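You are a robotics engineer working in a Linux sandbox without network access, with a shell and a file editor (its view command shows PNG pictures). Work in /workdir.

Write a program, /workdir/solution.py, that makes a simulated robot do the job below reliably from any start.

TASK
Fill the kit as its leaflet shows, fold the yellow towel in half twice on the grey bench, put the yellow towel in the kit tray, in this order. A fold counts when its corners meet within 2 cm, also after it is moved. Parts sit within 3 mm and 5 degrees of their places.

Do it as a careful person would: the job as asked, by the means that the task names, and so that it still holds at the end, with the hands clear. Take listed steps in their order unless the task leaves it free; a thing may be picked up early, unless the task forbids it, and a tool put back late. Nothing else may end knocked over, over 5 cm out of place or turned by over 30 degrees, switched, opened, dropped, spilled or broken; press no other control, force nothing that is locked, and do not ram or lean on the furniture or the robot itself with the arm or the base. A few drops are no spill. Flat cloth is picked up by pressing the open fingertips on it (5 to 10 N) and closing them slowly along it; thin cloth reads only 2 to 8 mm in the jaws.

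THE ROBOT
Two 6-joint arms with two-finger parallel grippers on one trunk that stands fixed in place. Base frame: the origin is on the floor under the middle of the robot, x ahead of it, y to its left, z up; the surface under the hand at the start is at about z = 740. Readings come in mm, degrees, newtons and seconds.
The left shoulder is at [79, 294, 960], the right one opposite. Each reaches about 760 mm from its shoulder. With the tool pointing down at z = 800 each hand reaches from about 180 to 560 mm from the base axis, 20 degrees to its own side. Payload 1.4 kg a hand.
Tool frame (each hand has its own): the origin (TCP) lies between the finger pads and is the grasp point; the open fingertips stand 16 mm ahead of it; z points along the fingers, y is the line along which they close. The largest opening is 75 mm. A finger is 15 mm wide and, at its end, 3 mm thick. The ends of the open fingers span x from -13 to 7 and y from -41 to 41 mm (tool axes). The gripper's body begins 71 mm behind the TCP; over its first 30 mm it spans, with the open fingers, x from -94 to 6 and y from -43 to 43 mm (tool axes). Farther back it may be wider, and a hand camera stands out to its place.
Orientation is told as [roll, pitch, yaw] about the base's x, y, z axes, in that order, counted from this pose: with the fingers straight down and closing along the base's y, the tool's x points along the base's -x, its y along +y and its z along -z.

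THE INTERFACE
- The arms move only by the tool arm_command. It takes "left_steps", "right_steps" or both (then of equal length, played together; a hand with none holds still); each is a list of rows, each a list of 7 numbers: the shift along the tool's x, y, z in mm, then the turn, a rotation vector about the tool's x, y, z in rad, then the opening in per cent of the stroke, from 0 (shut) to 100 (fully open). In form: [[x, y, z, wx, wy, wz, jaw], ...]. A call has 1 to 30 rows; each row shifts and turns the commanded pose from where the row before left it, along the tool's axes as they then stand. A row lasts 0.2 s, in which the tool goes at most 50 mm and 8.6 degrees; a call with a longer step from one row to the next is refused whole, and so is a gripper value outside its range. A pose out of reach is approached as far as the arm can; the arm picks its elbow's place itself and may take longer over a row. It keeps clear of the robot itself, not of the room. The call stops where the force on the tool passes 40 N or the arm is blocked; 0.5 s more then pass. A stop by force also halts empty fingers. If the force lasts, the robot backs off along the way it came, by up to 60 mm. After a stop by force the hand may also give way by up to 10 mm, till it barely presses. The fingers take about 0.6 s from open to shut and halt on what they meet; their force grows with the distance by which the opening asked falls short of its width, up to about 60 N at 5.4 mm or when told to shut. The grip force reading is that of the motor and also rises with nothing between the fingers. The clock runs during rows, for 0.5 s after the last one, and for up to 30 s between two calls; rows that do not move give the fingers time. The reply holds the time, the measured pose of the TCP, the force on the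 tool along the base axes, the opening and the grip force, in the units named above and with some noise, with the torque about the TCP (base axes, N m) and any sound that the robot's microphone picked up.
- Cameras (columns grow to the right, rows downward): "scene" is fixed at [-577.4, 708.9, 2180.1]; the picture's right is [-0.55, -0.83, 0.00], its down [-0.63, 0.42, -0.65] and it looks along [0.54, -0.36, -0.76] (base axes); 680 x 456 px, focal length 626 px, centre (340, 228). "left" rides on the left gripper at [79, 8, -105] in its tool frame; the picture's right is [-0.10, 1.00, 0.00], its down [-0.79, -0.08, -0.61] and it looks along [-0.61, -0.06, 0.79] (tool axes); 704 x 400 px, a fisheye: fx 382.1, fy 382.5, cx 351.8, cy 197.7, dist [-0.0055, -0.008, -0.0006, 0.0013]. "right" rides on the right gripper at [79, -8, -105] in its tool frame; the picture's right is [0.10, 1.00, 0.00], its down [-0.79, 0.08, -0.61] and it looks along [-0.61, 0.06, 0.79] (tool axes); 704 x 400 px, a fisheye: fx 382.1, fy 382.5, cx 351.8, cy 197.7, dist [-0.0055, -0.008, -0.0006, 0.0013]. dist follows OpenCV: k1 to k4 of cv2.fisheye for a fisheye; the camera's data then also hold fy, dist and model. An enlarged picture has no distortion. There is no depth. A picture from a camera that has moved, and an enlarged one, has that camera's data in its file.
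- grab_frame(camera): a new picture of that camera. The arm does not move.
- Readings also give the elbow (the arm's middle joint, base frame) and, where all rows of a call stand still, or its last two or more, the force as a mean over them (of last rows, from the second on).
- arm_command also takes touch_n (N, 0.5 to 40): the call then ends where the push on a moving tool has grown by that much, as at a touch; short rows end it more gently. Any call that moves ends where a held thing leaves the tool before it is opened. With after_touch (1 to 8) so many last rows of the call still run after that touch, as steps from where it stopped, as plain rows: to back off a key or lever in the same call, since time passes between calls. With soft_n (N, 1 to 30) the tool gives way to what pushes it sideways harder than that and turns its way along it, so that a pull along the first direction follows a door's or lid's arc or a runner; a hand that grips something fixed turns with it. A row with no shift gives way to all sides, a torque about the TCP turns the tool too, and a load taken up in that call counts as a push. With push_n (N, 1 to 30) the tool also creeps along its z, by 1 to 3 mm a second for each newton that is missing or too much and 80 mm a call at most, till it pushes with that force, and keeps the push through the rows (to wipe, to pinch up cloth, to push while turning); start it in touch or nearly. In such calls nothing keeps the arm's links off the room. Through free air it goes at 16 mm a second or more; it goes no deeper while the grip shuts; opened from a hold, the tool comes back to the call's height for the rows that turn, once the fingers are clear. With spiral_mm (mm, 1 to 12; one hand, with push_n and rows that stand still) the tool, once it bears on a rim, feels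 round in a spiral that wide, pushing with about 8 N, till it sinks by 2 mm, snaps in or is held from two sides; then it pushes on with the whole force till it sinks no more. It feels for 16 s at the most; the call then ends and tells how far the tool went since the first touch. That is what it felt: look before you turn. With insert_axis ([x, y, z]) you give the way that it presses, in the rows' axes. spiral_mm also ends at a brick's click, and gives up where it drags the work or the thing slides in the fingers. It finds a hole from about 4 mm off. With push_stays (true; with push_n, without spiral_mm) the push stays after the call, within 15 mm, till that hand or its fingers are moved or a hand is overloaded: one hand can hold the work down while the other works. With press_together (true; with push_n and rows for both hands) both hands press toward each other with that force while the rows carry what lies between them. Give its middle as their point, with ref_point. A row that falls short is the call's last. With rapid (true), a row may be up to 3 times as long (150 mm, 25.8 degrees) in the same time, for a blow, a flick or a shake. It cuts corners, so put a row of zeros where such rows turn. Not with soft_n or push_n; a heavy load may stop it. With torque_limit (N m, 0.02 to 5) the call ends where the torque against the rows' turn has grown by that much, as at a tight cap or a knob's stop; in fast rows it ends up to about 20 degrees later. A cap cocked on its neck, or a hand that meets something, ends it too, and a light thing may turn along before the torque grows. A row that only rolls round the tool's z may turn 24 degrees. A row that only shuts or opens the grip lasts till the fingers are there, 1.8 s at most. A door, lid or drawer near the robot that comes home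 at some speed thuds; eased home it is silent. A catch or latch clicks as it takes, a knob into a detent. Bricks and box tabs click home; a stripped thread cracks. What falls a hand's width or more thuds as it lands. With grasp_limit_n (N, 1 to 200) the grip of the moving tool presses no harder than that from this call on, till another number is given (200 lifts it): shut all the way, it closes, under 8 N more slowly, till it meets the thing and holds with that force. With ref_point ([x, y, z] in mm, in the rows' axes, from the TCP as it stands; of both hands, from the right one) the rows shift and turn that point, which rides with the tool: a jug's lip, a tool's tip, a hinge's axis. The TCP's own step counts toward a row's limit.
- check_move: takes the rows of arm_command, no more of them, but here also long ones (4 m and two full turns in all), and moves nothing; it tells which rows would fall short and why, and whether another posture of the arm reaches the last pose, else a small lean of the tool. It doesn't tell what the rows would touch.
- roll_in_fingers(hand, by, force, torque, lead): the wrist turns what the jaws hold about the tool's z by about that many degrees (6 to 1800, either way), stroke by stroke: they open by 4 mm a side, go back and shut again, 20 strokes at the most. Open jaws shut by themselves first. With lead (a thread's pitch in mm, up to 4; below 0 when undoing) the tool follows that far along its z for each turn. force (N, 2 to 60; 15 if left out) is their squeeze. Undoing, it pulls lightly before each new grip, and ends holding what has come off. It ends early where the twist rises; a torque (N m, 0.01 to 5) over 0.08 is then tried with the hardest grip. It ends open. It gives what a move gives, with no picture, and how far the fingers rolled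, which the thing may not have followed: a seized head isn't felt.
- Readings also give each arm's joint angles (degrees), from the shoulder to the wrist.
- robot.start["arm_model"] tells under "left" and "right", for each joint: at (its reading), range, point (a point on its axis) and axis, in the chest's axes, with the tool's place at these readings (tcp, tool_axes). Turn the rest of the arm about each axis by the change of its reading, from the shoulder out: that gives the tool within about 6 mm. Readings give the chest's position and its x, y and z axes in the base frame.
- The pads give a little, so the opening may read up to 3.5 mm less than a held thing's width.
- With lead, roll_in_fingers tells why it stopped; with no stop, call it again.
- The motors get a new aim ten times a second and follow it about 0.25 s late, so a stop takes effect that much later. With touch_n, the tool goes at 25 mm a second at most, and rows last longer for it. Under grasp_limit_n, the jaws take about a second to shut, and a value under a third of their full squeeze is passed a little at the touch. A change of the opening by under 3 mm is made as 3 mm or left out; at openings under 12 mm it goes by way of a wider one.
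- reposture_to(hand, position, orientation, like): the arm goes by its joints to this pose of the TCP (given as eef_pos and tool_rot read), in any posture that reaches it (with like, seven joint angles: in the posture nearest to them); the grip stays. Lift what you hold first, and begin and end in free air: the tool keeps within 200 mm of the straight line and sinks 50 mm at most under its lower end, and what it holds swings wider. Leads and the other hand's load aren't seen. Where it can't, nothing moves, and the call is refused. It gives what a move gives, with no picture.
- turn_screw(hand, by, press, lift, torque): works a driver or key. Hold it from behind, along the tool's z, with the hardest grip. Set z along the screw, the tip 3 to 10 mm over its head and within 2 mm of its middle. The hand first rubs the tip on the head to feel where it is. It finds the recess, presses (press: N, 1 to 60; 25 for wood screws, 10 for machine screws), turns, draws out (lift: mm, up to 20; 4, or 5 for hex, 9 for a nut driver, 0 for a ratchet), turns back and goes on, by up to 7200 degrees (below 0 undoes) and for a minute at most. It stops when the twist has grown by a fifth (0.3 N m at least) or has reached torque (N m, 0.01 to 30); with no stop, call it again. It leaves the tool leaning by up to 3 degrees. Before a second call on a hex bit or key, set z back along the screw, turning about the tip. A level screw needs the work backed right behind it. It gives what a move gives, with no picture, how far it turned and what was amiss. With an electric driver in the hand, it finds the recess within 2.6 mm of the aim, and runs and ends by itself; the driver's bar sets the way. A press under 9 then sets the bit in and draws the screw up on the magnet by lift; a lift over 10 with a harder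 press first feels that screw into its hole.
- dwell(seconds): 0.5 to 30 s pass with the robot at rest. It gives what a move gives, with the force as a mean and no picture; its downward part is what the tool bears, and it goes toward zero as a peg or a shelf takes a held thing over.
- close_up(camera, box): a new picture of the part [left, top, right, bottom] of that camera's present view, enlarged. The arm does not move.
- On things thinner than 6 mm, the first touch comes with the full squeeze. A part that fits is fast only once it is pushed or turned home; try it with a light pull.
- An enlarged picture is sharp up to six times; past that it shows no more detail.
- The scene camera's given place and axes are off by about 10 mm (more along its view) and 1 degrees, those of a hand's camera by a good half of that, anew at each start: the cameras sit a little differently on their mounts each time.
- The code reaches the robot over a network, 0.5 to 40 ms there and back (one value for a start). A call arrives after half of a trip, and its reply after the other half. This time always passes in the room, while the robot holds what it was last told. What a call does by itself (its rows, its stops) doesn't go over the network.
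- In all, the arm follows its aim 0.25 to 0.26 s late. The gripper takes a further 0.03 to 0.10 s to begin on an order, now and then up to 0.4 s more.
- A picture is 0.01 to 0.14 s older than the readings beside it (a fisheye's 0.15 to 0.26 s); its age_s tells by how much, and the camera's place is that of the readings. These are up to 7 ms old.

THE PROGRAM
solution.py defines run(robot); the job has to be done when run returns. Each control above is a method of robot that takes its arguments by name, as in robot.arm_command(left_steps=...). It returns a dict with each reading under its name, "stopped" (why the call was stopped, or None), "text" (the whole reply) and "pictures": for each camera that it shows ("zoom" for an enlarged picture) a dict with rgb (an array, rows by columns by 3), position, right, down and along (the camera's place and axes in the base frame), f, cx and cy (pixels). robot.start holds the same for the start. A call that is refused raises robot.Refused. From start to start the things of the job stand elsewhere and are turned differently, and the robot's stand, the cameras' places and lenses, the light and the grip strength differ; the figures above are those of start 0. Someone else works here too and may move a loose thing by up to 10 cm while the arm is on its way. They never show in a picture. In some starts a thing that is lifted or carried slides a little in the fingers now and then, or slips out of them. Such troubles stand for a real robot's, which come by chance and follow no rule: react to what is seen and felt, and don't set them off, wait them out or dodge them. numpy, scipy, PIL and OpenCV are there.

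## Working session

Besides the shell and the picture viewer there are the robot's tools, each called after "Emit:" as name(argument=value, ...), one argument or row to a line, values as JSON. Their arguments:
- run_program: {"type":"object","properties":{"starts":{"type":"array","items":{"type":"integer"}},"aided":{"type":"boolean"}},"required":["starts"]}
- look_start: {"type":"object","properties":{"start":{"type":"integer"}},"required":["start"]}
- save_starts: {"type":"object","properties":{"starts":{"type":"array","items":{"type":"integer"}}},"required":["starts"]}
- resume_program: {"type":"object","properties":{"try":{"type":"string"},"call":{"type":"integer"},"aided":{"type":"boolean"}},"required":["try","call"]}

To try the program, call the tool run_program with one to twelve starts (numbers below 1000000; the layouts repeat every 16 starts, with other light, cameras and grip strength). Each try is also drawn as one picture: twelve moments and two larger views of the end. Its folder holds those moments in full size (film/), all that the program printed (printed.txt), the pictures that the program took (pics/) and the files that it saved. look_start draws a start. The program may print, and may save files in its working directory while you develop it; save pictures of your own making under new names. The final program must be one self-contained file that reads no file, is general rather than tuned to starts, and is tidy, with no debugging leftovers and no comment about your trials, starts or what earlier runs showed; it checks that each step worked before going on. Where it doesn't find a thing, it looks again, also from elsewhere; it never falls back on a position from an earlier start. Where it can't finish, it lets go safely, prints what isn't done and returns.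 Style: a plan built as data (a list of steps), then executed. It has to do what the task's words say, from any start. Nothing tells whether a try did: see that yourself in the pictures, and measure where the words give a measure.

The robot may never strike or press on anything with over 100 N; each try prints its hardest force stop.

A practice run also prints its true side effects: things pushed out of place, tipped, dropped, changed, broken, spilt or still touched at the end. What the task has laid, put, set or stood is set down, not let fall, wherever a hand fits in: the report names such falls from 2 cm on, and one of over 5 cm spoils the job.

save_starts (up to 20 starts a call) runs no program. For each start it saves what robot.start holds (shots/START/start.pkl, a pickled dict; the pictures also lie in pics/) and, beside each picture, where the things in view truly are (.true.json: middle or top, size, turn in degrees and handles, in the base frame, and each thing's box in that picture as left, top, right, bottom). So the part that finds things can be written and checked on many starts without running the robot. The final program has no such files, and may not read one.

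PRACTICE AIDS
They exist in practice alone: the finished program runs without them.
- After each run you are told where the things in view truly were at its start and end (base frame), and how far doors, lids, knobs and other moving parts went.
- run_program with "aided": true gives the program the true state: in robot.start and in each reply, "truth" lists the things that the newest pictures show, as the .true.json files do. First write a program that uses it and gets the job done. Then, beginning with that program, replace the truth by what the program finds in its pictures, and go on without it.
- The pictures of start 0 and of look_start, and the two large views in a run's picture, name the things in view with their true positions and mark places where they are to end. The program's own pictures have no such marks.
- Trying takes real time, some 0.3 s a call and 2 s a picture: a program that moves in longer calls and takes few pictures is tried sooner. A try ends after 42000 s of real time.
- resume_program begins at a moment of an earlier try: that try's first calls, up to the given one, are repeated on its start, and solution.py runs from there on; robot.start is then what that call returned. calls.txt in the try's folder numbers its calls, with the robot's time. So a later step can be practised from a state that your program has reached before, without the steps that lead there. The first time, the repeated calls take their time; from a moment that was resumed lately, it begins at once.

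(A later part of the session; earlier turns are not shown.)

```bash
cd /workdir && ls && wc -l src/*.py && cat src/a_base.py
```

```text
__pycache__
dev
ed
fl.sh
go.sh
lg.sh
mk.sh
pics
rn.sh
runs
rv.sh
shots
sm.py
solution.py
src
src_bite
src_face
src_hem
src_mid
src_pull
src_ridge
src_two
start0
vt.sh
   495 src/a_base.py
   158 src/b_tray.py
   215 src/c_cell.py
   281 src/d_parts.py
    81 src/e_leaflet.py
   298 src/f_kit.py
   162 src/g_towel.py
   240 src/h_cloth.py
   238 src/i_fold.py
    83 src/j_plan.py
  2251 total
"""Fill the printing kit, fold the yellow towel twice and lay it in the kit tray.

Lengths are in mm. Places are given in the bench frame: its origin lies on the bench under the
middle of the tray as first found, x points to the tray's empty bay, y to the left and z up.
"""
import copy
import itertools
import re
from collections import Counter
from dataclasses import dataclass
from typing import Callable

import cv2
import numpy as np
from scipy import ndimage
from scipy.optimize import least_squares, linear_sum_assignment
from scipy.spatial.transform import Rotation

HANDS = ("left", "right")
BENCH_HEIGHT = 740.0
STROKE = 75.0
FINGERTIP = 16.0
LONGEST_ROW = (49.0, 8.4)
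UP = np.array([0.0, 0.0, 1.0])
FINGERS_DOWN = np.diag([-1.0, 1.0, -1.0])


class Failure(Exception):
    """A step that could not be done."""


# ---------------------------------------------------------------- geometry

def turn(vector):
    return Rotation.from_rotvec(vector).as_matrix()


def turn_vector(matrix):
    return Rotation.from_matrix(matrix).as_rotvec()


def yawed(degrees):
    return turn(np.radians(degrees) * UP)


def pose(position, axes=np.eye(3)):
    result = np.zeros(np.broadcast_shapes(np.shape(position)[:-1], axes.shape[:-2]) + (4, 4))
    result[..., :3, :3], result[..., :3, 3], result[..., 3, 3] = axes, position, 1
    return result


def twist(values):
    """The pose made of a shift and a rotation vector in degrees."""
    return pose(values[:3], turn(np.radians(values[3:])))


def inverse(frame):
    return np.linalg.inv(frame)


def apply(frame, points):
    return np.asarray(points, float) @ frame[:3, :3].T + frame[:3, 3]


def apply_each(frames, points):
    return points @ np.swapaxes(frames[..., :3, :3], -1, -2) + frames[..., None, :3, 3]


def shifted(frame, shift):
    return pose(shift) @ frame


def at_height(frame, z):
    return shifted(frame, (z - frame[2, 3]) * UP)


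def blend(first, second, share):
    axes = first[:3, :3] @ turn(share * turn_vector(first[:3, :3].T @ second[:3, :3]))
    return pose(first[:3, 3] + share * (second[:3, 3] - first[:3, 3]), axes)


def gap(first, second):
    """Distance and angle (degrees) between two poses."""
    step = inverse(first) @ second
    return length(step[:3, 3]), np.degrees(length(turn_vector(step[:3, :3])))


def length(vector):
    return np.linalg.norm(vector, axis=-1)


def unit(vector):
    return vector / (length(vector)[..., None] + 1e-12)


def outside(*excesses):
    """Distance from a box, given how far a point lies beyond each pair of its faces."""
    excess = np.stack(np.broadcast_arrays(*excesses), -1)
    return length(np.maximum(excess, 0)) + np.minimum(excess.max(-1), 0)


def left_of(vector):
    return np.stack([-vector[..., 1], vector[..., 0]], -1)


def heading(vector):
    return np.degrees(np.arctan2(vector[..., 1], vector[..., 0]))


def toward(degrees):
    return np.stack([np.cos(np.radians(degrees)), np.sin(np.radians(degrees))], -1)


def wrapped(degrees, period=360):
    return (degrees + period / 2) % period - period / 2


def raised(xy, z=0.0):
    xy = np.asarray(xy, float)[..., :2]
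    return np.concatenate([xy, np.full(xy.shape[:-1] + (1,), z)], -1)


def levelled(frame):
    """The frame as it would stand upright on the bench."""
    return pose(raised(frame[:3, 3]), yawed(heading(frame[:3, 0])))


def grid(low, high, step):
    xs, ys = (np.arange(a, b + step / 2, step) for a, b in zip(low, high))
    return np.stack(np.meshgrid(xs, ys, indexing="ij"), -1)


def hand_axes(yaw, lean=0.0, roll=0.0):
    """Fingers down, closing across `yaw`; they lean toward `yaw` and roll toward its left."""
    angles = np.stack(np.broadcast_arrays(yaw, roll, np.negative(lean)), -1)
    return Rotation.from_euler("ZXY", angles, degrees=True).as_matrix() @ FINGERS_DOWN


# ---------------------------------------------------------------- cameras

def sample(image, pixels):
    pixels = np.asarray(pixels, np.float32)
    rows = pixels.reshape(-1, 1, 2) if pixels.ndim == 2 else pixels
    values = cv2.remap(image, rows[..., 0], rows[..., 1], cv2.INTER_LINEAR)
    return values[:, 0] if pixels.ndim == 2 else values


def gripper_hulls(opening, back=58):
    """Corner points of both fingers and of their rail, in the tool frame."""
    inner = opening / 2
    finger = np.array([[7, inner, 16], [7, inner + 3, 16], [-13, inner, 16], [-13, inner + 3, 16],
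                       [7, inner, -52], [7, inner + 28, -52], [-back, inner, -52], [-back, inner + 28, -52]])
    half = max(inner + 28, 45)
    rail = np.array(list(itertools.product((7, -94), np.linspace(-half, half, 5), (-56, -100))))
    return [finger, finger * [1, -1, 1], rail]


class View:
    """A picture with its lens and its camera's pose."""

    def __init__(self, picture, frame=None):
        axes = np.array([picture["right"], picture["down"], picture["along"]]).T
        self.read_frame = pose(picture["position"], turn(turn_vector(axes)))
        self.frame = self.read_frame if frame is None else frame
        self.rgb = np.asarray(picture["rgb"], np.uint8)
        self.size = np.array(self.rgb.shape[1::-1])
        self.focal = np.array([picture["f"], picture.get("fy", picture["f"])])
        self.centre = np.array([picture["cx"], picture["cy"]]) - 0.5
        self.fisheye = np.r_[picture["dist"][::-1], 1] if picture.get("model") == "fisheye" else None
        self.clear = np.ones(self.rgb.shape[:2], np.float32)

    @property
    def eye(self):
        return self.frame[:3, 3]

    def pixels(self, local):
        """Pixels of points given in the camera's own axes."""
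        if self.fisheye is None:
            return local[..., :2] / np.maximum(local[..., 2:], 1.0) * self.focal + self.centre
        angle = np.arctan2(length(local[..., :2]), local[..., 2])[..., None]
        return unit(local[..., :2]) * angle * np.polyval(self.fisheye, angle ** 2) * self.focal + self.centre

    def project(self, points):
        return self.pixels(apply(inverse(self.frame), points))

    def rays(self, pixels):
        flat = (np.asarray(pixels, float) - self.centre) / self.focal
        radius = length(flat)[..., None]
        angle = np.arctan(radius)
        for _ in range(0 if self.fisheye is None else 6):
            angle = radius / np.polyval(self.fisheye, angle ** 2)
        return np.concatenate([unit(flat) * np.sin(angle), np.cos(angle)], -1) @ self.frame[:3, :3].T

    def onto(self, pixels, z):
        rays = self.rays(pixels)
        return self.eye + rays * (z - self.eye[2]) / np.minimum(rays[..., 2:], -1e-3)

    def hide(self, points, margin):
        """Mark the outline of these points as hidden."""
        hull = cv2.convexHull(np.clip(self.project(points), -9000, 9000).astype(np.int32))
        cv2.fillConvexPoly(self.clear, hull, 0)
        cv2.polylines(self.clear, [hull], True, 0, max(1, int(2 * margin)))

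    def colours(self, points):
        """The colour seen at each point, and whether the point is in plain view."""
        pixels = self.project(points)
        return sample(self.rgb, pixels), sample(self.clear, pixels) > 0.99


# ---------------------------------------------------------------- arms

class Arm:
    """Kinematics of one arm, with the errors of its readings as learnt from its camera.

    Angles are those of the six moving joints in radians, counted from a straight, level arm.
    """

    JOINTS = [0, 1, 3, 4, 5, 6]
    # Expected size of the errors: stand (mm, degrees), joints 2 to 6, camera mount, sag.
    ERROR_SIZE = np.array([60, 60, 4, 0.5, 0.5, 10, 0.5, 0.7, 3, 3, 3, 6, 6, 6, 0.5, 0.5, 0.5,
                           0.4, 0.4, 0.4, 0.3])
    USUAL_SAG = np.array([0.4, -0.2, 0.9, 0.4])
    STIFFNESS = np.array([80, 80, 80, 10, 10, 10]) * 1000.0
    FRICTION = np.radians([0.15, 0.4, 0.35, 0.28, 0.1, 0.2])
    # Balls (tool frame x, y, z, radius) that the robot keeps off its own body.
    GUARD = np.array([[x, side * y, z, radius] for side in (-1, 1) for x, y, z, radius in (
        (-9, 3, 4, 32), (-80, 27, -65, 27), (-5, 35, -58, 21), (-94, 18, -97, 8),
        (91, 9, -127, 12), (-45, 0, -168, 35))])
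    # Radii of the same balls, of the wrist's two motors and of the arm behind them, that the two arms keep apart.
    BALL_RADII = np.array([15, 9, 9, 12, 17, 43] * 2 + [42, 53] + [40] * 4 + [55] * 3)

    def __init__(self, hand, start):
        model = start["arm_model"][hand]
        chest = np.array(start["chest position"])
        points = np.array(model["point"])[self.JOINTS] + chest
        tool = pose(model["tcp"] + chest, turn(turn_vector(np.array(model["tool_axes"]).T)))
        wrist = points[5] + tool[:3, 2] * ((points[4] - points[5]) @ tool[:3, 2])
        self.hand = hand
        self.pivot = raised(points[0], points[1][2])
        self.links = length(np.diff([self.pivot, *points[1:4], wrist], axis=0))
        self.wrist = apply(inverse(tool), wrist)
        mirrored = -np.sign(model["axis"][0][2])
        travel = np.radians(np.array(model["range"]).T - model["at"])[:, self.JOINTS]
        self.limits = self.inverse_kinematics(tool) + np.sort(travel * [mirrored, 1, 1, 1, mirrored, mirrored], 0)
        self.lens = View(start["pictures"][hand])
        self.jaw = STROKE
        self.note(start)
        self.forget_command()
        self.read_mount = inverse(self.read_tool) @ self.lens.read_frame
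        self.rough_stand = pose(-BENCH_HEIGHT * UP)
        self.set_errors(np.zeros(len(self.ERROR_SIZE)))
        self.calibrated = False

    def note(self, reply):
        if self.hand + "_eef_pos" in reply:
            axes = Rotation.from_euler("xyz", reply[self.hand + "_tool_rot"], degrees=True).as_matrix()
            self.read_tool = pose(reply[self.hand + "_eef_pos"], axes @ FINGERS_DOWN)
            self.width, self.squeeze = reply[self.hand + "_width"], reply[self.hand + "_grip_force"]

    def forget_command(self):
        self.command, self.lead = self.read_tool, np.zeros(6)

    def rows_through(self, tools, openings):
        """Command rows through these poses, one each; every joint is led by as much as friction holds it back."""
        commands, last = [self.command], self.inverse_kinematics(self.command) - self.lead
        for angles in self.allowed(self.angles_for(np.array(tools))):
            self.lead, last = np.clip(self.lead + 4 * (angles - last), -self.FRICTION, self.FRICTION), angles
            command = self.forward_kinematics(angles + self.lead)
            commands.append(blend(commands[-1], command, 1 / max(1, *np.divide(gap(commands[-1], command), LONGEST_ROW))))
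        self.command = commands[-1]
        steps = inverse(commands[:-1]) @ commands[1:]
        jaws = np.broadcast_to(openings, len(tools)) * 100 / STROKE
        rows = np.c_[steps[:, :3, 3], turn_vector(steps[:, :3, :3]), np.clip(jaws, 0, 100)]
        return np.where(abs(rows) < 1e-8, 0, rows)

    def set_errors(self, errors):
        self.errors = errors
        self.stand = self.rough_stand @ pose(self.pivot) @ twist(errors[:6]) @ pose(-self.pivot)
        self.offsets = np.radians(np.r_[0, errors[6:11]])
        self.mount = self.read_mount @ twist(errors[11:17])
        self.sag = np.radians(self.USUAL_SAG + errors[17:])

    def inverse_kinematics(self, tool):
        wrist = tool[..., :3, :3] @ self.wrist + tool[..., :3, 3] - self.pivot
        azimuth = np.arctan2(wrist[..., 1], wrist[..., 0])
        axes = turn(-azimuth[..., None] * UP) @ tool[..., :3, :3] @ FINGERS_DOWN
        pitch = np.arctan2(axes[..., 0, 2], axes[..., 2, 2]) + np.pi / 2
        offset, upper, fore, hand = self.links
        out = length(wrist[..., :2]) - offset - hand * np.cos(pitch)
        down = -wrist[..., 2] - hand * np.sin(pitch)
        elbow = np.arccos(np.clip((out ** 2 + down ** 2 - upper ** 2 - fore ** 2) / (2 * upper * fore), -1, 1))
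        shoulder = np.arctan2(down, out) - np.arctan2(fore * np.sin(elbow), upper + fore * np.cos(elbow))
        return np.stack([-azimuth, shoulder, elbow, pitch - shoulder - elbow,
                         -np.arcsin(np.clip(axes[..., 1, 2], -1, 1)),
                         np.arctan2(axes[..., 1, 0], axes[..., 1, 1])], -1)

    def forward_kinematics(self, angles):
        slopes = np.cumsum(angles[..., 1:4], -1)
        out, down = self.links[0] + np.cos(slopes) @ self.links[1:], np.sin(slopes) @ self.links[1:]
        wrist = np.stack([out * np.cos(angles[..., 0]), -out * np.sin(angles[..., 0]), -down], -1)
        hand = Rotation.from_euler("YXZ", np.concatenate([slopes[..., 2:] - np.pi / 2, angles[..., 4:]], -1))
        axes = turn(-angles[..., :1] * UP) @ hand.as_matrix() @ FINGERS_DOWN
        return pose(self.pivot + wrist - axes @ self.wrist, axes)

    def deviation(self, angles):
        """True joint angles less the read ones."""
        levers = np.cos(np.cumsum(angles[..., 1:4], -1))
        side, pitch = angles[..., 4], angles[..., 1:4].sum(-1)
        loads = np.stack([levers @ [1, 0.7, 0.3] - 1, levers[..., 1:] @ [1, 0.4] - 1,
                          levers[..., 2] * (0.4 + 0.6 * np.cos(side)), -np.sin(side) * np.sin(pitch)], -1)
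        result = np.zeros_like(angles) + self.offsets
        result[..., 1:5] += self.sag * loads
        return result

    def true_pose(self, read_tool):
        angles = self.inverse_kinematics(read_tool)
        return self.stand @ self.forward_kinematics(angles + self.deviation(angles))

    def angles_for(self, tool):
        """The joint readings at which the tool truly has this pose."""
        angles = self.inverse_kinematics(inverse(self.stand) @ tool)
        return angles - self.deviation(angles - self.deviation(angles))

    def allowed(self, angles):
        """The nearest angles that keep off the joints' ends and off a stretched elbow."""
        return np.clip(angles, self.limits[0] + np.radians([1, 1, 22, 1, 1, 1]), self.limits[1] - np.radians(1))

    def slack(self, tool):
        """Degrees left to the nearest joint limit or to a stretched elbow; negative out of reach."""
        angles = self.angles_for(np.asarray(tool))
        room = np.minimum(angles - self.limits[0], self.limits[1] - angles).min(-1)
        return np.degrees(np.minimum(room, angles[..., 2] - np.radians(16)))

    def body_room(self, tool):
        """Distance of the hand from the robot's own platform, shoulders and mast."""
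        x, y, z = np.moveaxis(apply_each(inverse(self.stand) @ tool, self.GUARD[:, :3]), -1, 0)
        platform = outside(x - 158, abs(y) - 432, abs(z - 828) - 33)
        shoulders = outside(np.hypot(x - 60, abs(y) - 300) - 55, abs(z - 920) - 60)
        return (np.min([platform, shoulders, np.hypot(x, y) - 60], 0) - self.GUARD[:, 3]).min(-1)

    def balls(self, tools):
        """The middles of the balls that cover the hand and the arm, for each tool pose."""
        angles = self.angles_for(tools)
        slopes = np.cumsum(angles[:, 1:4], -1)
        slopes = np.c_[slopes, slopes[:, 2] - np.pi / 2]
        stations = np.subtract.outer([4, 2.15, 1.8, 1.6, 1.4, 1.2, 1, 0.75, 0.5], np.arange(4))
        links = (np.r_[self.links[1:], 64] * np.clip(stations, 0, 1)).T
        out, down = self.links[0] + np.cos(slopes) @ links, np.sin(slopes) @ links
        forearm = np.stack([out * np.cos(angles[:, :1]), -out * np.sin(angles[:, :1]), -down], -1)
        return np.concatenate([apply_each(tools, self.GUARD[:, :3]), apply(self.stand, self.pivot + forearm)], 1)

    def preloaded(self, tool, force):
        """The pose to aim at so that the fingertips, held at `tool`, exert this force."""
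        angles = self.angles_for(tool)
        tips = self.true_pose(self.forward_kinematics(angles + 1e-4 * np.eye(7, 6))) @ [0, 0, FINGERTIP, 1]
        torques = (tips[:6, :3] - tips[6, :3]) @ force / 1e-4
        return self.true_pose(self.forward_kinematics(angles + torques / self.STIFFNESS))

    @property
    def tool(self):
        return self.true_pose(self.read_tool)

    @property
    def aim(self):
        """Where the tool was last sent."""
        return self.true_pose(self.forward_kinematics(self.inverse_kinematics(self.command) - self.lead))

    @property
    def shoulder(self):
        return apply(self.stand, self.pivot)

    def bearing(self, point):
        return heading(np.asarray(point)[..., :2] - self.shoulder[:2])

    def outline(self, opening):
        """Points on the outside of the hand and its camera, in the tool frame."""
        camera = self.mount[:3, 3] + np.array(list(itertools.product((-18, 22), (-20, 20), (-24, 8))))
        wrist = self.wrist + np.array(list(itertools.product((-55, 55), (-55, 55), (0,))))
        return np.vstack(gripper_hulls(opening) + [camera, wrist])

    def joint_path(self, tools):
        """Poses a row apart that lead through these poses with the joints turning evenly."""
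        corners = self.allowed(self.angles_for(np.array(tools)))
        angles = np.vstack([np.linspace(*ends, 200) for ends in zip(corners, corners[1:])])
        fine = self.true_pose(self.forward_kinematics(angles))
        steps = inverse(fine[:-1]) @ fine[1:]
        effort = np.cumsum(np.maximum(length(steps[:, :3, 3]) / 38, length(turn_vector(steps[:, :3, :3])) / 0.11))
        return fine[1:][np.searchsorted(effort, np.linspace(0, effort[-1], int(effort[-1]) + 2)[1:])]

    def calibrate(self, sightings):
        """Fit the errors to pairs of read and true camera poses; returns each pair's misfit."""
        read, true = (np.array(frames) for frames in zip(*sightings))
        if len(sightings) == 1:
            self.rough_stand = levelled(true[0]) @ inverse(levelled(read[0])) @ pose(-BENCH_HEIGHT * UP)
        ahead = pose([0, 0, 220])

        def misfits(errors):
            self.set_errors(errors)
            off = inverse(true @ ahead) @ self.true_pose(read @ inverse(self.read_mount)) @ self.mount @ ahead
            return np.c_[off[:, :3, 3] / 0.5, np.degrees(turn_vector(off[:, :3, :3])) / 0.15]

        def residuals(errors):
            return np.r_[misfits(errors).ravel(), errors / self.ERROR_SIZE]

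        best = least_squares(residuals, self.errors, x_scale=self.ERROR_SIZE, method="lm", ftol=1e-4)
        return np.sqrt(np.mean(misfits(best.x) ** 2, 1))


def arms_apart(first, second):
    """The room between two arms, each given with its tool poses, for every pair of poses."""
    ones, others = (arm.balls(tools) for arm, tools in (first, second))
    distances = length(ones[:, None, :, None] - others[:, None])
    return (distances - np.add.outer(Arm.BALL_RADII, Arm.BALL_RADII)).min((2, 3))


class Rig:
    """Moves the arms and takes pictures, all in the bench frame."""

    def __init__(self, robot):
        self.robot = robot
        self.left, self.right = self.arms = [Arm(hand, robot.start) for hand in HANDS]

    def other(self, arm):
        return self.right if arm is self.left else self.left

    def call(self, control, **arguments):
        reply = getattr(self.robot, control)(**arguments)
        for arm in self.arms:
            arm.note(reply)
        return reply

    def play(self, rows, **options):
        """Send rows for one or both arms; returns why they were stopped, if they were."""
        steps = {arm.hand + "_steps": values.tolist() for arm, values in rows.items()}
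        reply = self.call("arm_command", **steps, **options)
        for arm, values in rows.items():
            arm.jaw = values[-1, 6] * STROKE / 100
            if reply["stopped"] or f"{arm.hand} hand out of reach" in reply["text"]:
                arm.forget_command()
        return reply["stopped"]

    def follow(self, paths, openings=None, **options):
        """Take each arm through its poses, a row each; cloth that brushes off the fingers does not end the move."""
        done, count = 0, max(map(len, paths.values()))
        jaws = {arm: openings or [arm.jaw] * count for arm in paths}
        while done < count:
            part = slice(done, done + 30)
            stopped = self.play({arm: arm.rows_through(paths[arm][part], jaws[arm][part]) for arm in paths}, **options)
            loss = re.search(r"row (\d+).*left the tool", stopped or "")
            if stopped and not loss:
                return
            done += max(int(loss[1]) - 1, 1) if loss else 30

    def move(self, paths, step=39.0, rest=0, **options):
        """Take each arm in straight lines through its poses, the arms keeping time."""
        corners = {arm: [arm.aim, *path] for arm, path in paths.items()}
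        fine = {arm: [] for arm in paths}
        for k in range(max(map(len, paths.values()))):
            spans = np.array([gap(*path[k:k + 2]) for path in corners.values()])
            count = max(1, int(np.ceil((spans / [step, 6.5]).max())))
            for arm, path in corners.items():
                fine[arm] += [blend(*path[k:k + 2], (i + 1) / count) for i in range(count)]
        self.follow({arm: path + path[-1:] * rest for arm, path in fine.items()}, **options)

    def settle(self, goals, tolerance=1.5, tries=3):
        """Make up for what friction leaves undone."""
        for _ in range(tries):
            misses = {arm: (goal - arm.tool)[:3, 3] for arm, goal in goals.items()}
            SETTLE.append(round(float(max(map(length, misses.values()))), 1))
            if max(map(length, misses.values())) <= tolerance:
                return
            self.move({arm: [shifted(arm.aim, 0.7 * miss)] for arm, miss in misses.items()}, step=3, rest=1)

    def set_jaws(self, openings, **options):
        self.play({arm: np.array([[0] * 6 + [100 * openings[arm] / STROKE]] * 2) for arm in openings}, **options)

    def bear_down(self, arms, newtons):
        """Press on what the hands touch with this force."""
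        self.move({arm: [arm.preloaded(arm.tool, -newtons * UP)] for arm in arms}, step=6, rest=1)

    def look(self, arm, at=None):
        """A picture from the hand's camera, enlarged round the points `at` if given."""
        if at is None:
            picture = self.call("grab_frame", camera=arm.hand)["pictures"][arm.hand]
        else:
            pixels = arm.lens.pixels(apply(inverse(arm.tool @ arm.mount), at))
            low = np.clip(pixels.min(0), 0, arm.lens.size - 40)
            high = np.clip(pixels.max(0), low + 40, arm.lens.size)
            box = [int(value) for value in (*low, *high)]
            picture = self.call("close_up", camera=arm.hand, box=box)["pictures"]["zoom"]
        view = View(picture)
        view.frame = arm.tool @ arm.mount @ inverse(arm.read_tool @ arm.read_mount) @ view.read_frame
        for hull in gripper_hulls(arm.width):
            view.hide(apply(arm.tool, hull), view.focal[0] * (0.02 if arm.calibrated else 0.06))
        return view
```

```bash
cd /workdir && cat src/g_towel.py
```

```text
# ---------------------------------------------------------------- seeing the towel

TOWEL_SIDES = (315.0, 335.0)
TOWEL_SIDE = np.mean(TOWEL_SIDES)
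CELL = 2.0


@dataclass
class Corner:
    """A corner of an outline: its tip, where its two sides would meet, their angle and the heading that halves it."""

    tip: np.ndarray
    apex: np.ndarray
    angle: float
    inward: float

    @property
    def bluntness(self):
        return float((self.tip - self.apex) @ toward(self.inward))

    @property
    def doubt(self):
        """How unlike one of the towel's own corners it is."""
        return abs(self.angle - 88) / (15 if self.angle > 88 else 30) + max(self.bluntness - 6, 0) / 5

    def hem(self, side):
        """The place and the axis for a pinch across the side that leaves the corner (1) or leads to it (-1).

        A pinch across the corner itself would leave a dog-ear.
        """
        along = self.inward - side * self.angle / 2
        return self.tip + 32 * toward(along) + 14 * toward(along + 90 * side), along + 90 * side


class Shape:
    """The towel's outline on the bench: points a cell apart, running anticlockwise, and its share of the open towel's area."""

    def __init__(self, mask, origin, trailing, convex):
        self.trailing = trailing
        contours = cv2.findContours(np.uint8(mask), cv2.RETR_EXTERNAL, cv2.CHAIN_APPROX_NONE)[0]
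        contour = max(contours, key=cv2.contourArea)
        contour = cv2.convexHull(contour, clockwise=True) if convex else contour
        points = origin + CELL * contour[:, 0, ::-1]
        run = np.cumsum(length(points - np.roll(points, 1, 0)))
        points = [np.interp(np.arange(0, run[-1], CELL), run, axis, period=run[-1]) for axis in points.T]
        self.points = ndimage.gaussian_filter1d(points, 1.2, mode="wrap").T
        self.share = cv2.contourArea(contour) * (CELL / TOWEL_SIDE) ** 2

    def corners(self):
        def chord(first, last):
            return unit(np.roll(self.points, -last, 0) - np.roll(self.points, -first, 0))

        bend = wrapped(heading(chord(0, 14)) - heading(chord(-14, 0)))
        corners = []
        for k in np.flatnonzero((bend > 28) & (bend == ndimage.maximum_filter1d(bend, 31, mode="wrap"))):
            near, before, after = np.roll(self.points, 12 - k, 0)[:25], chord(-28, -12)[k], chord(12, 28)[k]
            angle = 180 - wrapped(heading(after) - heading(before))
            inward = heading(after) + angle / 2
            apex = near[0] + before * np.linalg.lstsq(np.c_[before, after], near[-1] - near[0], rcond=0.1)[0][0]
            corners.append(Corner(near[np.argmin(near @ toward(inward))], apex, angle, inward))
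        return corners

    def whole_hems(self):
        """The frame (x into the cloth) and the length of each whole edge of the towel that lies straight between flat corners."""
        square = [corner for corner in self.corners() if abs(corner.angle - 90) < 15 and corner.bluntness < 7.5]
        for first, second in itertools.permutations(square, 2):
            along = second.apex - first.apex
            frame = pose(raised(first.apex + along / 2), yawed(heading(along) + 90))
            x, y, _ = apply(inverse(frame), raised(self.points)).T
            strays = abs(x[(x < 60) & (abs(y) < 140)])
            if abs(length(along) - TOWEL_SIDE) < 20 and len(strays) and np.quantile(strays, 0.7) < 7:
                yield frame, length(along)

    def quadrangle(self):
        """The corners of the outline's rectangle, anticlockwise from the right end of the crease."""
        frame, size, _ = self.rectangle()
        apexes = apply(frame, raised(size / 2 * [[-1, -1], [1, -1], [1, 1], [-1, 1]]))[:, :2]
        return [Corner(self.points[np.argmin(length(self.points - apex))], apex, 90, heading(frame[:3, 0]) + 45 + 90 * k)
                for k, apex in enumerate(apexes)]

    def rectangle(self):
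        """The rectangle along the outline's sides: its frame, its size and how far the outline strays from it."""
        middle, size, yaw = cv2.minAreaRect(np.float32(self.points))

        def strays(values):
            x, y, _ = apply(inverse(pose(raised(values[:2]), yawed(values[2]))), raised(self.points)).T
            return outside(abs(x) - values[3] / 2, abs(y) - values[4] / 2)

        usual = self.trailing + wrapped(yaw - self.trailing, 90)
        size = size[::-1] if round((yaw - usual) / 90) % 2 else size
        best = least_squares(strays, [*middle, usual, *size], loss="cauchy", f_scale=2.0).x
        return pose(raised(best[:2]), yawed(best[2])), best[3:], abs(strays(best)).max()


def local_mean(values, mask, spread):
    weights = cv2.GaussianBlur(np.float32(mask), (0, 0), spread / CELL)
    return cv2.GaussianBlur(np.float32(values * mask), (0, 0), spread / CELL) / (weights + 1e-9)


def towel_cells(work, view, cells, steepness):
    """Which cells of the bench this picture shows, and which of them the towel covers."""
    for order, frame in known_frames(work, None).items():
        view.hide(body_points(order.kind, frame, 3), 2)
    for arm in work.arms:
        for hull in gripper_hulls(arm.width) + [arm.outline(0)[-12:-4]]:
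            if apply(inverse(view.frame) @ arm.tool, hull)[:, 2].min() > 40:
                view.hide(apply(arm.tool, hull), 6)
        for middle in arm.balls(arm.tool[None])[0, -7:]:
            if apply(inverse(view.frame), middle)[2] > 70:
                view.hide(middle + 55 * np.r_[view.frame[:3, :2].T, -view.frame[:3, :2].T], 6)
    pixels, picture = view.project(cells), balanced(work, view)
    colours = sample(picture, pixels)
    seen = (sample(view.clear, pixels) > 0.99) & (unit(view.eye - cells)[..., 2] > steepness)
    seen &= work.leaflet_room(cells) > 4
    view.hide(tray_box(work.tray), 3)
    on_bench = seen & (sample(view.clear, pixels) > 0.99)
    saturation = length(chroma(colours)) * seen
    dyed = on_bench & (saturation > 0.55 * np.median(np.r_[saturation[on_bench & (saturation > 0.33)], 0.6]))
    dyed = cv2.morphologyEx(np.uint8(dyed), cv2.MORPH_OPEN, np.ones((3, 3))) > 0
    away = ndimage.distance_transform_edt(~dyed) * CELL
    red, green, blue = np.moveaxis(colours, -1, 0)
    white = np.zeros_like(dyed)
    for channel, brightest in zip((green, blue), picture.max((0, 1))[1:]):
        bench = local_mean(channel, on_bench & (away > 12), 20)
        white |= on_bench & (away < 22) & (channel > np.clip((bench + brightest) / 2, 1.06 * bench, 1.22 * bench))
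    # The tray's wood is yellowish too, but pale where it is lit.
    yellowness = np.maximum(green - blue, red - green) * seen
    in_tray = ~on_bench & (yellowness > 0.62 * np.median(np.r_[yellowness[yellowness > 0.5], [0.8] * 500]))
    return seen, dyed | white | in_tray


def see_towel(work, level=2.0, convex=False):
    """Look at the towel from above, first where it is expected, till all its outline is seen."""
    cells = raised(grid(*BENCH + [[4], [-4]], CELL), level)
    unknown = (work.leaflet_room(cells) > 12) & (parts_room(work, cells, None) > 40)
    mask, votes = np.zeros(cells.shape[:2], bool), np.zeros(cells.shape[:2])
    wanted = work.towel_area
    for _ in range(10):
        wanted = wanted[work.random.permutation(len(wanted))[:80]]
        arm = min(work.arms, key=lambda arm: length(wanted.mean(0) + [0, 200, 0] - arm.shoulder))
        work.park(work.other(arm))
        if not work.face(arm, wanted, border=14, within=650, steepness=0.72).any() and mask.any():
            break
        work.tag = 'towel'
        seen, cloth = towel_cells(work, work.look(arm), cells, 0.55)
        votes, unknown = votes + 2 * cloth - seen, unknown & ~seen
        mask = ndimage.binary_fill_holes(ndimage.binary_closing(votes > 0, iterations=2))
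        labels, _ = ndimage.label(ndimage.binary_opening(mask, iterations=2))
        sizes = np.bincount(labels.ravel(), minlength=2)[1:] * CELL ** 2
        mask = (labels == np.argmax(sizes) + 1) & (sizes.max() > 2500)
        away = ndimage.distance_transform_edt(~mask) * CELL * mask.any()
        if (unknown & ~mask & (away < 7)).sum() < 10:
            break
        wanted = cells[unknown & (away < 70)]
    if not mask.any():
        raise Failure("the towel is nowhere to be seen")
    work.towel = Shape(mask, cells[0, 0, :2], work.towel_trailing, convex)
    work.towel_area = cells[(away > 10) & (away < 20)]
    VIEWS[-1].update(shape=work.towel.points)
    show(work)
```

```bash
cd /workdir && cat src/h_cloth.py
```

```text
# ---------------------------------------------------------------- handling cloth

PINCH_FORCE = 7.0
# The opening that holds cloth; the full squeeze of shut jaws would jam its layers into each other.
CLOTH_GRIP = 2.3
# Turns of a hand about the axes of a hanger, those that disturb the cloth least coming first.
NUDGE_COST = np.array([1, 0.3, 1.3])
NUDGES = np.array(sorted(itertools.product(range(-72, 73, 8), repeat=3), key=lambda angles: length(NUDGE_COST * angles)))
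IMPOSSIBLE = 1000


def tip_pose(place, axes):
    """The hand's pose with the lowest edge of its fingertips at this place."""
    drop = np.minimum(axes[..., 2, 0] * 7, axes[..., 2, 0] * -13)
    return pose(place - FINGERTIP * axes[..., 2] - drop[..., None] * UP, axes)


def hand_room(work, arm, tools, opening=20.0):
    """How freely the hand can take each pose; negative where it cannot."""
    room = np.minimum(arm.slack(tools) - 2, arm.body_room(tools) - 8)
    shape = hand_points(arm, opening)
    points, margin = apply_each(tools[room > 0], shape), np.where(shape[:, 2] > -20, -10, 8)
    rooms = [points[..., 2] - margin, work.leaflet_room(points) - 10, work.tray_room(points) - margin / 2,
             parts_room(work, points, None) - 4]
    room[room > 0] = np.minimum(room[room > 0], np.min(rooms, (0, 2), initial=10))
    return room


def cheapest(choices):
    """Given each hand's poses with their costs: the best set in which the arms keep apart, and its cost."""
    picks = {arm: np.argsort(costs)[:90] for arm, (_, costs) in choices.items()}
    tools, costs = ([choices[arm][column][pick] for arm, pick in picks.items()] for column in (0, 1))
    total = costs[0]
    if len(choices) == 2:
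        total = np.add.outer(*costs) + crowding(arms_apart(*zip(choices, tools)) / 3 - 4)
    best = np.unravel_index(np.argmin(total), total.shape)
    return {arm: poses[k] for arm, poses, k in zip(choices, tools, best)}, total[best]


def crowding(room):
    """The cost of having so little room."""
    return 5 * np.maximum(5 - room, 0) + IMPOSSIBLE * (room <= 0)


def eased(work, tools, bar=np.eye(4)):
    """The poses nearest to these that the hands can take with their fingertips in the same places."""
    for count, enough in ((1, 15), (300, IMPOSSIBLE), (len(NUDGES), np.inf)):
        turns = bar[:3, :3] @ turn(np.radians(NUDGES[:count])) @ bar[:3, :3].T
        choices = {}
        for arm, tool in tools.items():
            poses = pose(apply(tool, FINGERTIP * UP), turns @ tool[:3, :3]) @ pose(-FINGERTIP * UP)
            choices[arm] = poses, length(NUDGES[:count] * NUDGE_COST) + crowding(hand_room(work, arm, poses))
        best, cost = cheapest(choices)
        if cost < enough:
            break
    return best


def pinches(work, arm, place, axes, yaws, tilt=0.0):
    """Poses with their costs for a pinch along one of the headings `axes`, the middle one for choice.

    The hand faces roughly one of the `yaws`; `tilt` lowers the finger at the back.
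    """
    axis, yaw, lean = (values.ravel() for values in np.meshgrid(axes, yaws, np.arange(-30, 55, 3)))
    tilts = turn(np.radians(tilt) * raised(toward(axis - 90)))
    tools = tip_pose(place, tilts @ hand_axes(axis + 90 * np.sign(wrapped(yaw - axis)), lean))
    room = np.minimum(hand_room(work, arm, tools, 55), arm.slack(shifted(tools, 40 * UP)))
    return tools, abs(lean) + 1.7 * abs(axis - np.mean(axes)) + 12 * abs(arm.angles_for(tools)[:, 5]) + crowding(room)


def plan_pinch(work, places, axes, yaws, play=0, hands=None):
    """The best hands and poses for pinches at one or two places on the bench, or None."""
    places, slews = raised(places), np.arange(-play, play + 1, 10)
    places[:, 2] = TRAY_FLOOR * (work.tray_room(places + UP) < 0)
    teams = [arms for arms in itertools.permutations(hands or work.arms, len(places))
             if (places[0] - places[-1]) @ (arms[0].shoulder - arms[-1].shoulder) >= 0]
    plans = [cheapest({arm: pinches(work, arm, place, axis + slews, yaw)
                       for arm, place, axis, yaw in zip(arms, places, axes, yaws)}) for arms in teams]
    tools, cost = min(plans, key=lambda plan: plan[1])
    return tools if cost < IMPOSSIBLE else None


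def holds(arm):
    return arm.squeeze > 1.2 and arm.width > 1


def hover(work, tools, opening):
    """Bring the open hands over these poses, each from its own side."""
    for arm in work.arms:
        if arm not in tools:
            work.park(arm)
    above = eased(work, {arm: work.outward(arm, shifted(tools[arm], 85 * UP), 120 * (len(tools) - 1)) for arm in tools})
    for arm in sorted(above, key=work.is_parked):
        arm.jaw = opening
        work.reach(arm, above[arm], 120)
    work.move({arm: [shifted(tool, 55 * UP)] for arm, tool in tools.items()}, step=20, rest=1)


def pinch(work, tools, opening=CLOTH_GRIP, anchor=None):
    """Press the hovering fingertips on the cloth and gather it."""
    work.move({arm: [shifted(tool, 12 * UP)] for arm, tool in tools.items()}, step=20, rest=1)
    work.move({arm: [shifted(tool, UP)] for arm, tool in tools.items()}, step=6)
    work.bear_down(tools, PINCH_FORCE)
    if anchor is not None and len(tools) == 1:
        ways = {arm: unit(raised(arm.tool[:3, 1]) * (arm.tool[:3, 1] @ (anchor - arm.tool[:3, 3]))) for arm in tools}
        work.move({arm: [arm.preloaded(arm.tool, PINCH_FORCE * (0.3 * way - UP))] for arm, way in ways.items()}, step=6)
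    work_jaws(work, tools, opening, anchor)
    say(work, 'shut')


def work_jaws(work, arms, opening, anchor=None):
    """Take the jaws slowly to this opening; the finger nearer to the point `anchor` stays in its place."""
    start, paths = max(arm.jaw for arm in arms), {}
    openings = [*np.linspace(start, opening, int(abs(start - opening) / 3.6) + 1)[1:], opening, opening]
    for arm in arms:
        way = arm.aim[:3, 1] * [1, 1, abs(arm.aim[2, 1]) > 0.4]
        way *= 0 if anchor is None else np.sign(way @ (anchor - arm.aim[:3, 3]))
        paths[arm] = [shifted(arm.aim, (start - jaw) / 2 * way) for jaw in openings]
    work.follow(paths, openings, grasp_limit_n=9)


def take_crease(work):
    """Raise the folded towel's crease with the left hand, so that the right can take all layers by their faces."""
    (left, right), (frame, size, _) = work.arms, work.towel.rectangle()
    crease, axis, inward = frame @ pose([-size[0] / 2, 0, 0]), heading(frame[:3, 0]), frame[:3, 0]
    tools, cost = cheapest({left: pinches(work, left, apply(crease, [42, 50, 45]), axis, (axis - 90, axis + 90), 2),
                            right: pinches(work, right, apply(crease, [42, -2, 33]), axis, axis - 90, 50)})
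    log('crease', cost, [(a.hand, round(heading(-t[:3, 0])), round(-t[2, 0] * 57)) for a, t in tools.items()])
    if cost >= IMPOSSIBLE:
        raise Failure("the folded towel cannot be reached")
    bite = {left: shifted(tools[left], -22 * inward - 45 * UP)}
    hover(work, bite, 64)
    pinch(work, bite, anchor=frame[:3, 3])
    work.move({left: [tools[left]]}, step=8)
    right.jaw = 56
    work.reach(right, shifted(tools[right], 50 * UP - 70 * inward), 80)
    work.move({right: [shifted(tools[right], 3 * UP - 45 * inward)]}, step=10, rest=1)
    work.move({right: [shifted(tools[right], 2 * UP)]}, step=8, rest=1)
    work_jaws(work, [right], CLOTH_GRIP)
    say(work, 'taken')
    work.set_jaws({left: 30})
    work.move({left: [shifted(left.tool, 60 * UP), work.outward(left, shifted(left.tool, 90 * UP), 100)]}, step=15)
    work.park(left)
    say(work, 'alone')
    full(work, right)
    return Hanger(work, [right], axis)


class Hanger:
    """The hands that hold the cloth, moved as one rigid bar.

    The bar's frame lies midway between the fingertips, with y along the bar; the cloth trails along x.
    """

    def __init__(self, work, arms, trailing):
        if not all(map(holds, arms)):
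            raise Failure("the fingers did not catch the cloth")
        tips = [apply(arm.tool, FINGERTIP * UP) for arm in arms]
        if len(tips) == 2:
            trailing += wrapped(heading(tips[0] - tips[1]) + 90 - trailing, 180)
        self.work = work
        self.frame = pose(raised(np.mean(tips, 0)), yawed(trailing))
        self.hands = {arm: inverse(at_height(self.frame, tip[2])) @ arm.tool for arm, tip in zip(arms, tips)}
        self.sides = {arm: np.sign(round(apply(hand, FINGERTIP * UP)[1])) for arm, hand in self.hands.items()}

    @property
    def place(self):
        return self.frame[:2, 3]

    @property
    def loaded(self):
        return all(map(holds, self.hands))

    def go(self, frames, step=25.0, rest=0):
        """Carry the bar through these frames."""
        spans = [(*ends, int(max(np.divide(gap(*ends), (170, 35)))) + 1) for ends in zip([self.frame, *frames], frames)]
        frames = [blend(first, second, (k + 1) / count) for first, second, count in spans for k in range(count)]
        stations = [eased(self.work, {arm: frame @ hand for arm, hand in self.hands.items()}, frame) for frame in frames]
        self.work.move({arm: [tools[arm] for tools in stations] for arm in self.hands}, step, rest)
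        self.frame = frames[-1]
        if max(gap(arm.tool, tool)[0] for arm, tool in stations[-1].items()) > 35:
            raise Failure("the hands did not get where they were sent")

    def widen(self, distance):
        self.hands = {arm: shifted(hand, [0, self.sides[arm] * distance / 2, 0]) for arm, hand in self.hands.items()}

    def tighten(self):
        """Draw the hands apart till the cloth holds them back; returns how far apart they are then."""
        for _ in range(10):
            self.widen(24)
            self.go([self.frame], 6, 1)
            asked, span = (length(np.subtract(*(apply(tool, FINGERTIP * UP) for tool in tools)))
                           for tools in (self.hands.values(), [arm.tool for arm in self.hands]))
            if asked - span > 11 or not self.loaded:
                break
        log('taut', asked, span)
        self.widen(span - asked - 3)
        return span

    def lay(self, end, stations, step):
        """Trail the cloth onto the bench and let go at the frame `end`; a station is a distance from it, a height and a tilt."""
        frames = [end @ twist([x, 0, z, 0, -tilt, 0]) for x, z, tilt in [*stations, (0, 9, 40), (-35, 35, 40), (-35, 105, 10)]]
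        self.go(frames[:1], 22, 4)
        say(self.work, 'hung')
        self.go(frames[1:-2], step, 1)
        say(self.work, 'laid')
        self.work.expect_towel(end, [-50, -180], [stations[0][1] + 20, 180])
        self.work.set_jaws({arm: 18 for arm in self.hands})
        self.go(frames[-2:-1], 12)
        self.widen(90)
        self.go(frames[-1:])

    def lay_out(self, end, hang, spare=0.0):
        """Lay out cloth that hangs that far down; a length `spare` of it piles up at the end."""
        stations = [(1.07 * hang + 25, hang + 25, 0), (1.07 * hang, 0.97 * hang, 0), (0.8 * hang, 0.8 * hang, 0),
                    (0.47 * hang, 0.47 * hang + 5, 10), (spare + 20, spare + 28, 30)]
        self.lay(end, np.subtract(stations, [spare, 0, 0]), 25)

    def double(self, end, hang, run, clearance):
        """Lift cloth by its middle till its halves hang together, and draw it down flat over the distance `run`.

        The ends brush the bench for a long way first, so that no corner is tucked under.
        """
        self.go([at_height(self.frame, z) for z in (60, hang + clearance + 12)], 15)
        self.lay(end, [(run, hang + clearance, 0), (run - 25, hang + clearance / 2 - 6, 0), (hang + 5, hang - 22, 5),
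                       (0.75 * hang, 0.67 * hang, 12), (0.55 * hang, 0.42 * hang, 22), (42, 26, 35)], 15)


def pat(work, corner, sweep=False):
    """Press a corner of the cloth flat; with `sweep`, first brush it outward in case it has turned over."""
    way = toward(corner.inward)
    tools = plan_pinch(work, [corner.apex + 18 * way], [corner.inward], [corner.inward + np.array([-90, 90])], 80)
    if tools:
        stations = [(48, 40), (48, 7), (26, 9), (8, 14), (-2, 8), (-4, 3)] if sweep else [(0, 25), (0, 4)]
        hover(work, tools, 0)
        work.move({arm: [shifted(tool, raised(x * way, z)) for x, z in stations] for arm, tool in tools.items()}, 7, 1)
        work.bear_down(tools, 4)
        work.move({arm: [shifted(tool, 60 * UP)] for arm, tool in tools.items()}, step=12)
```

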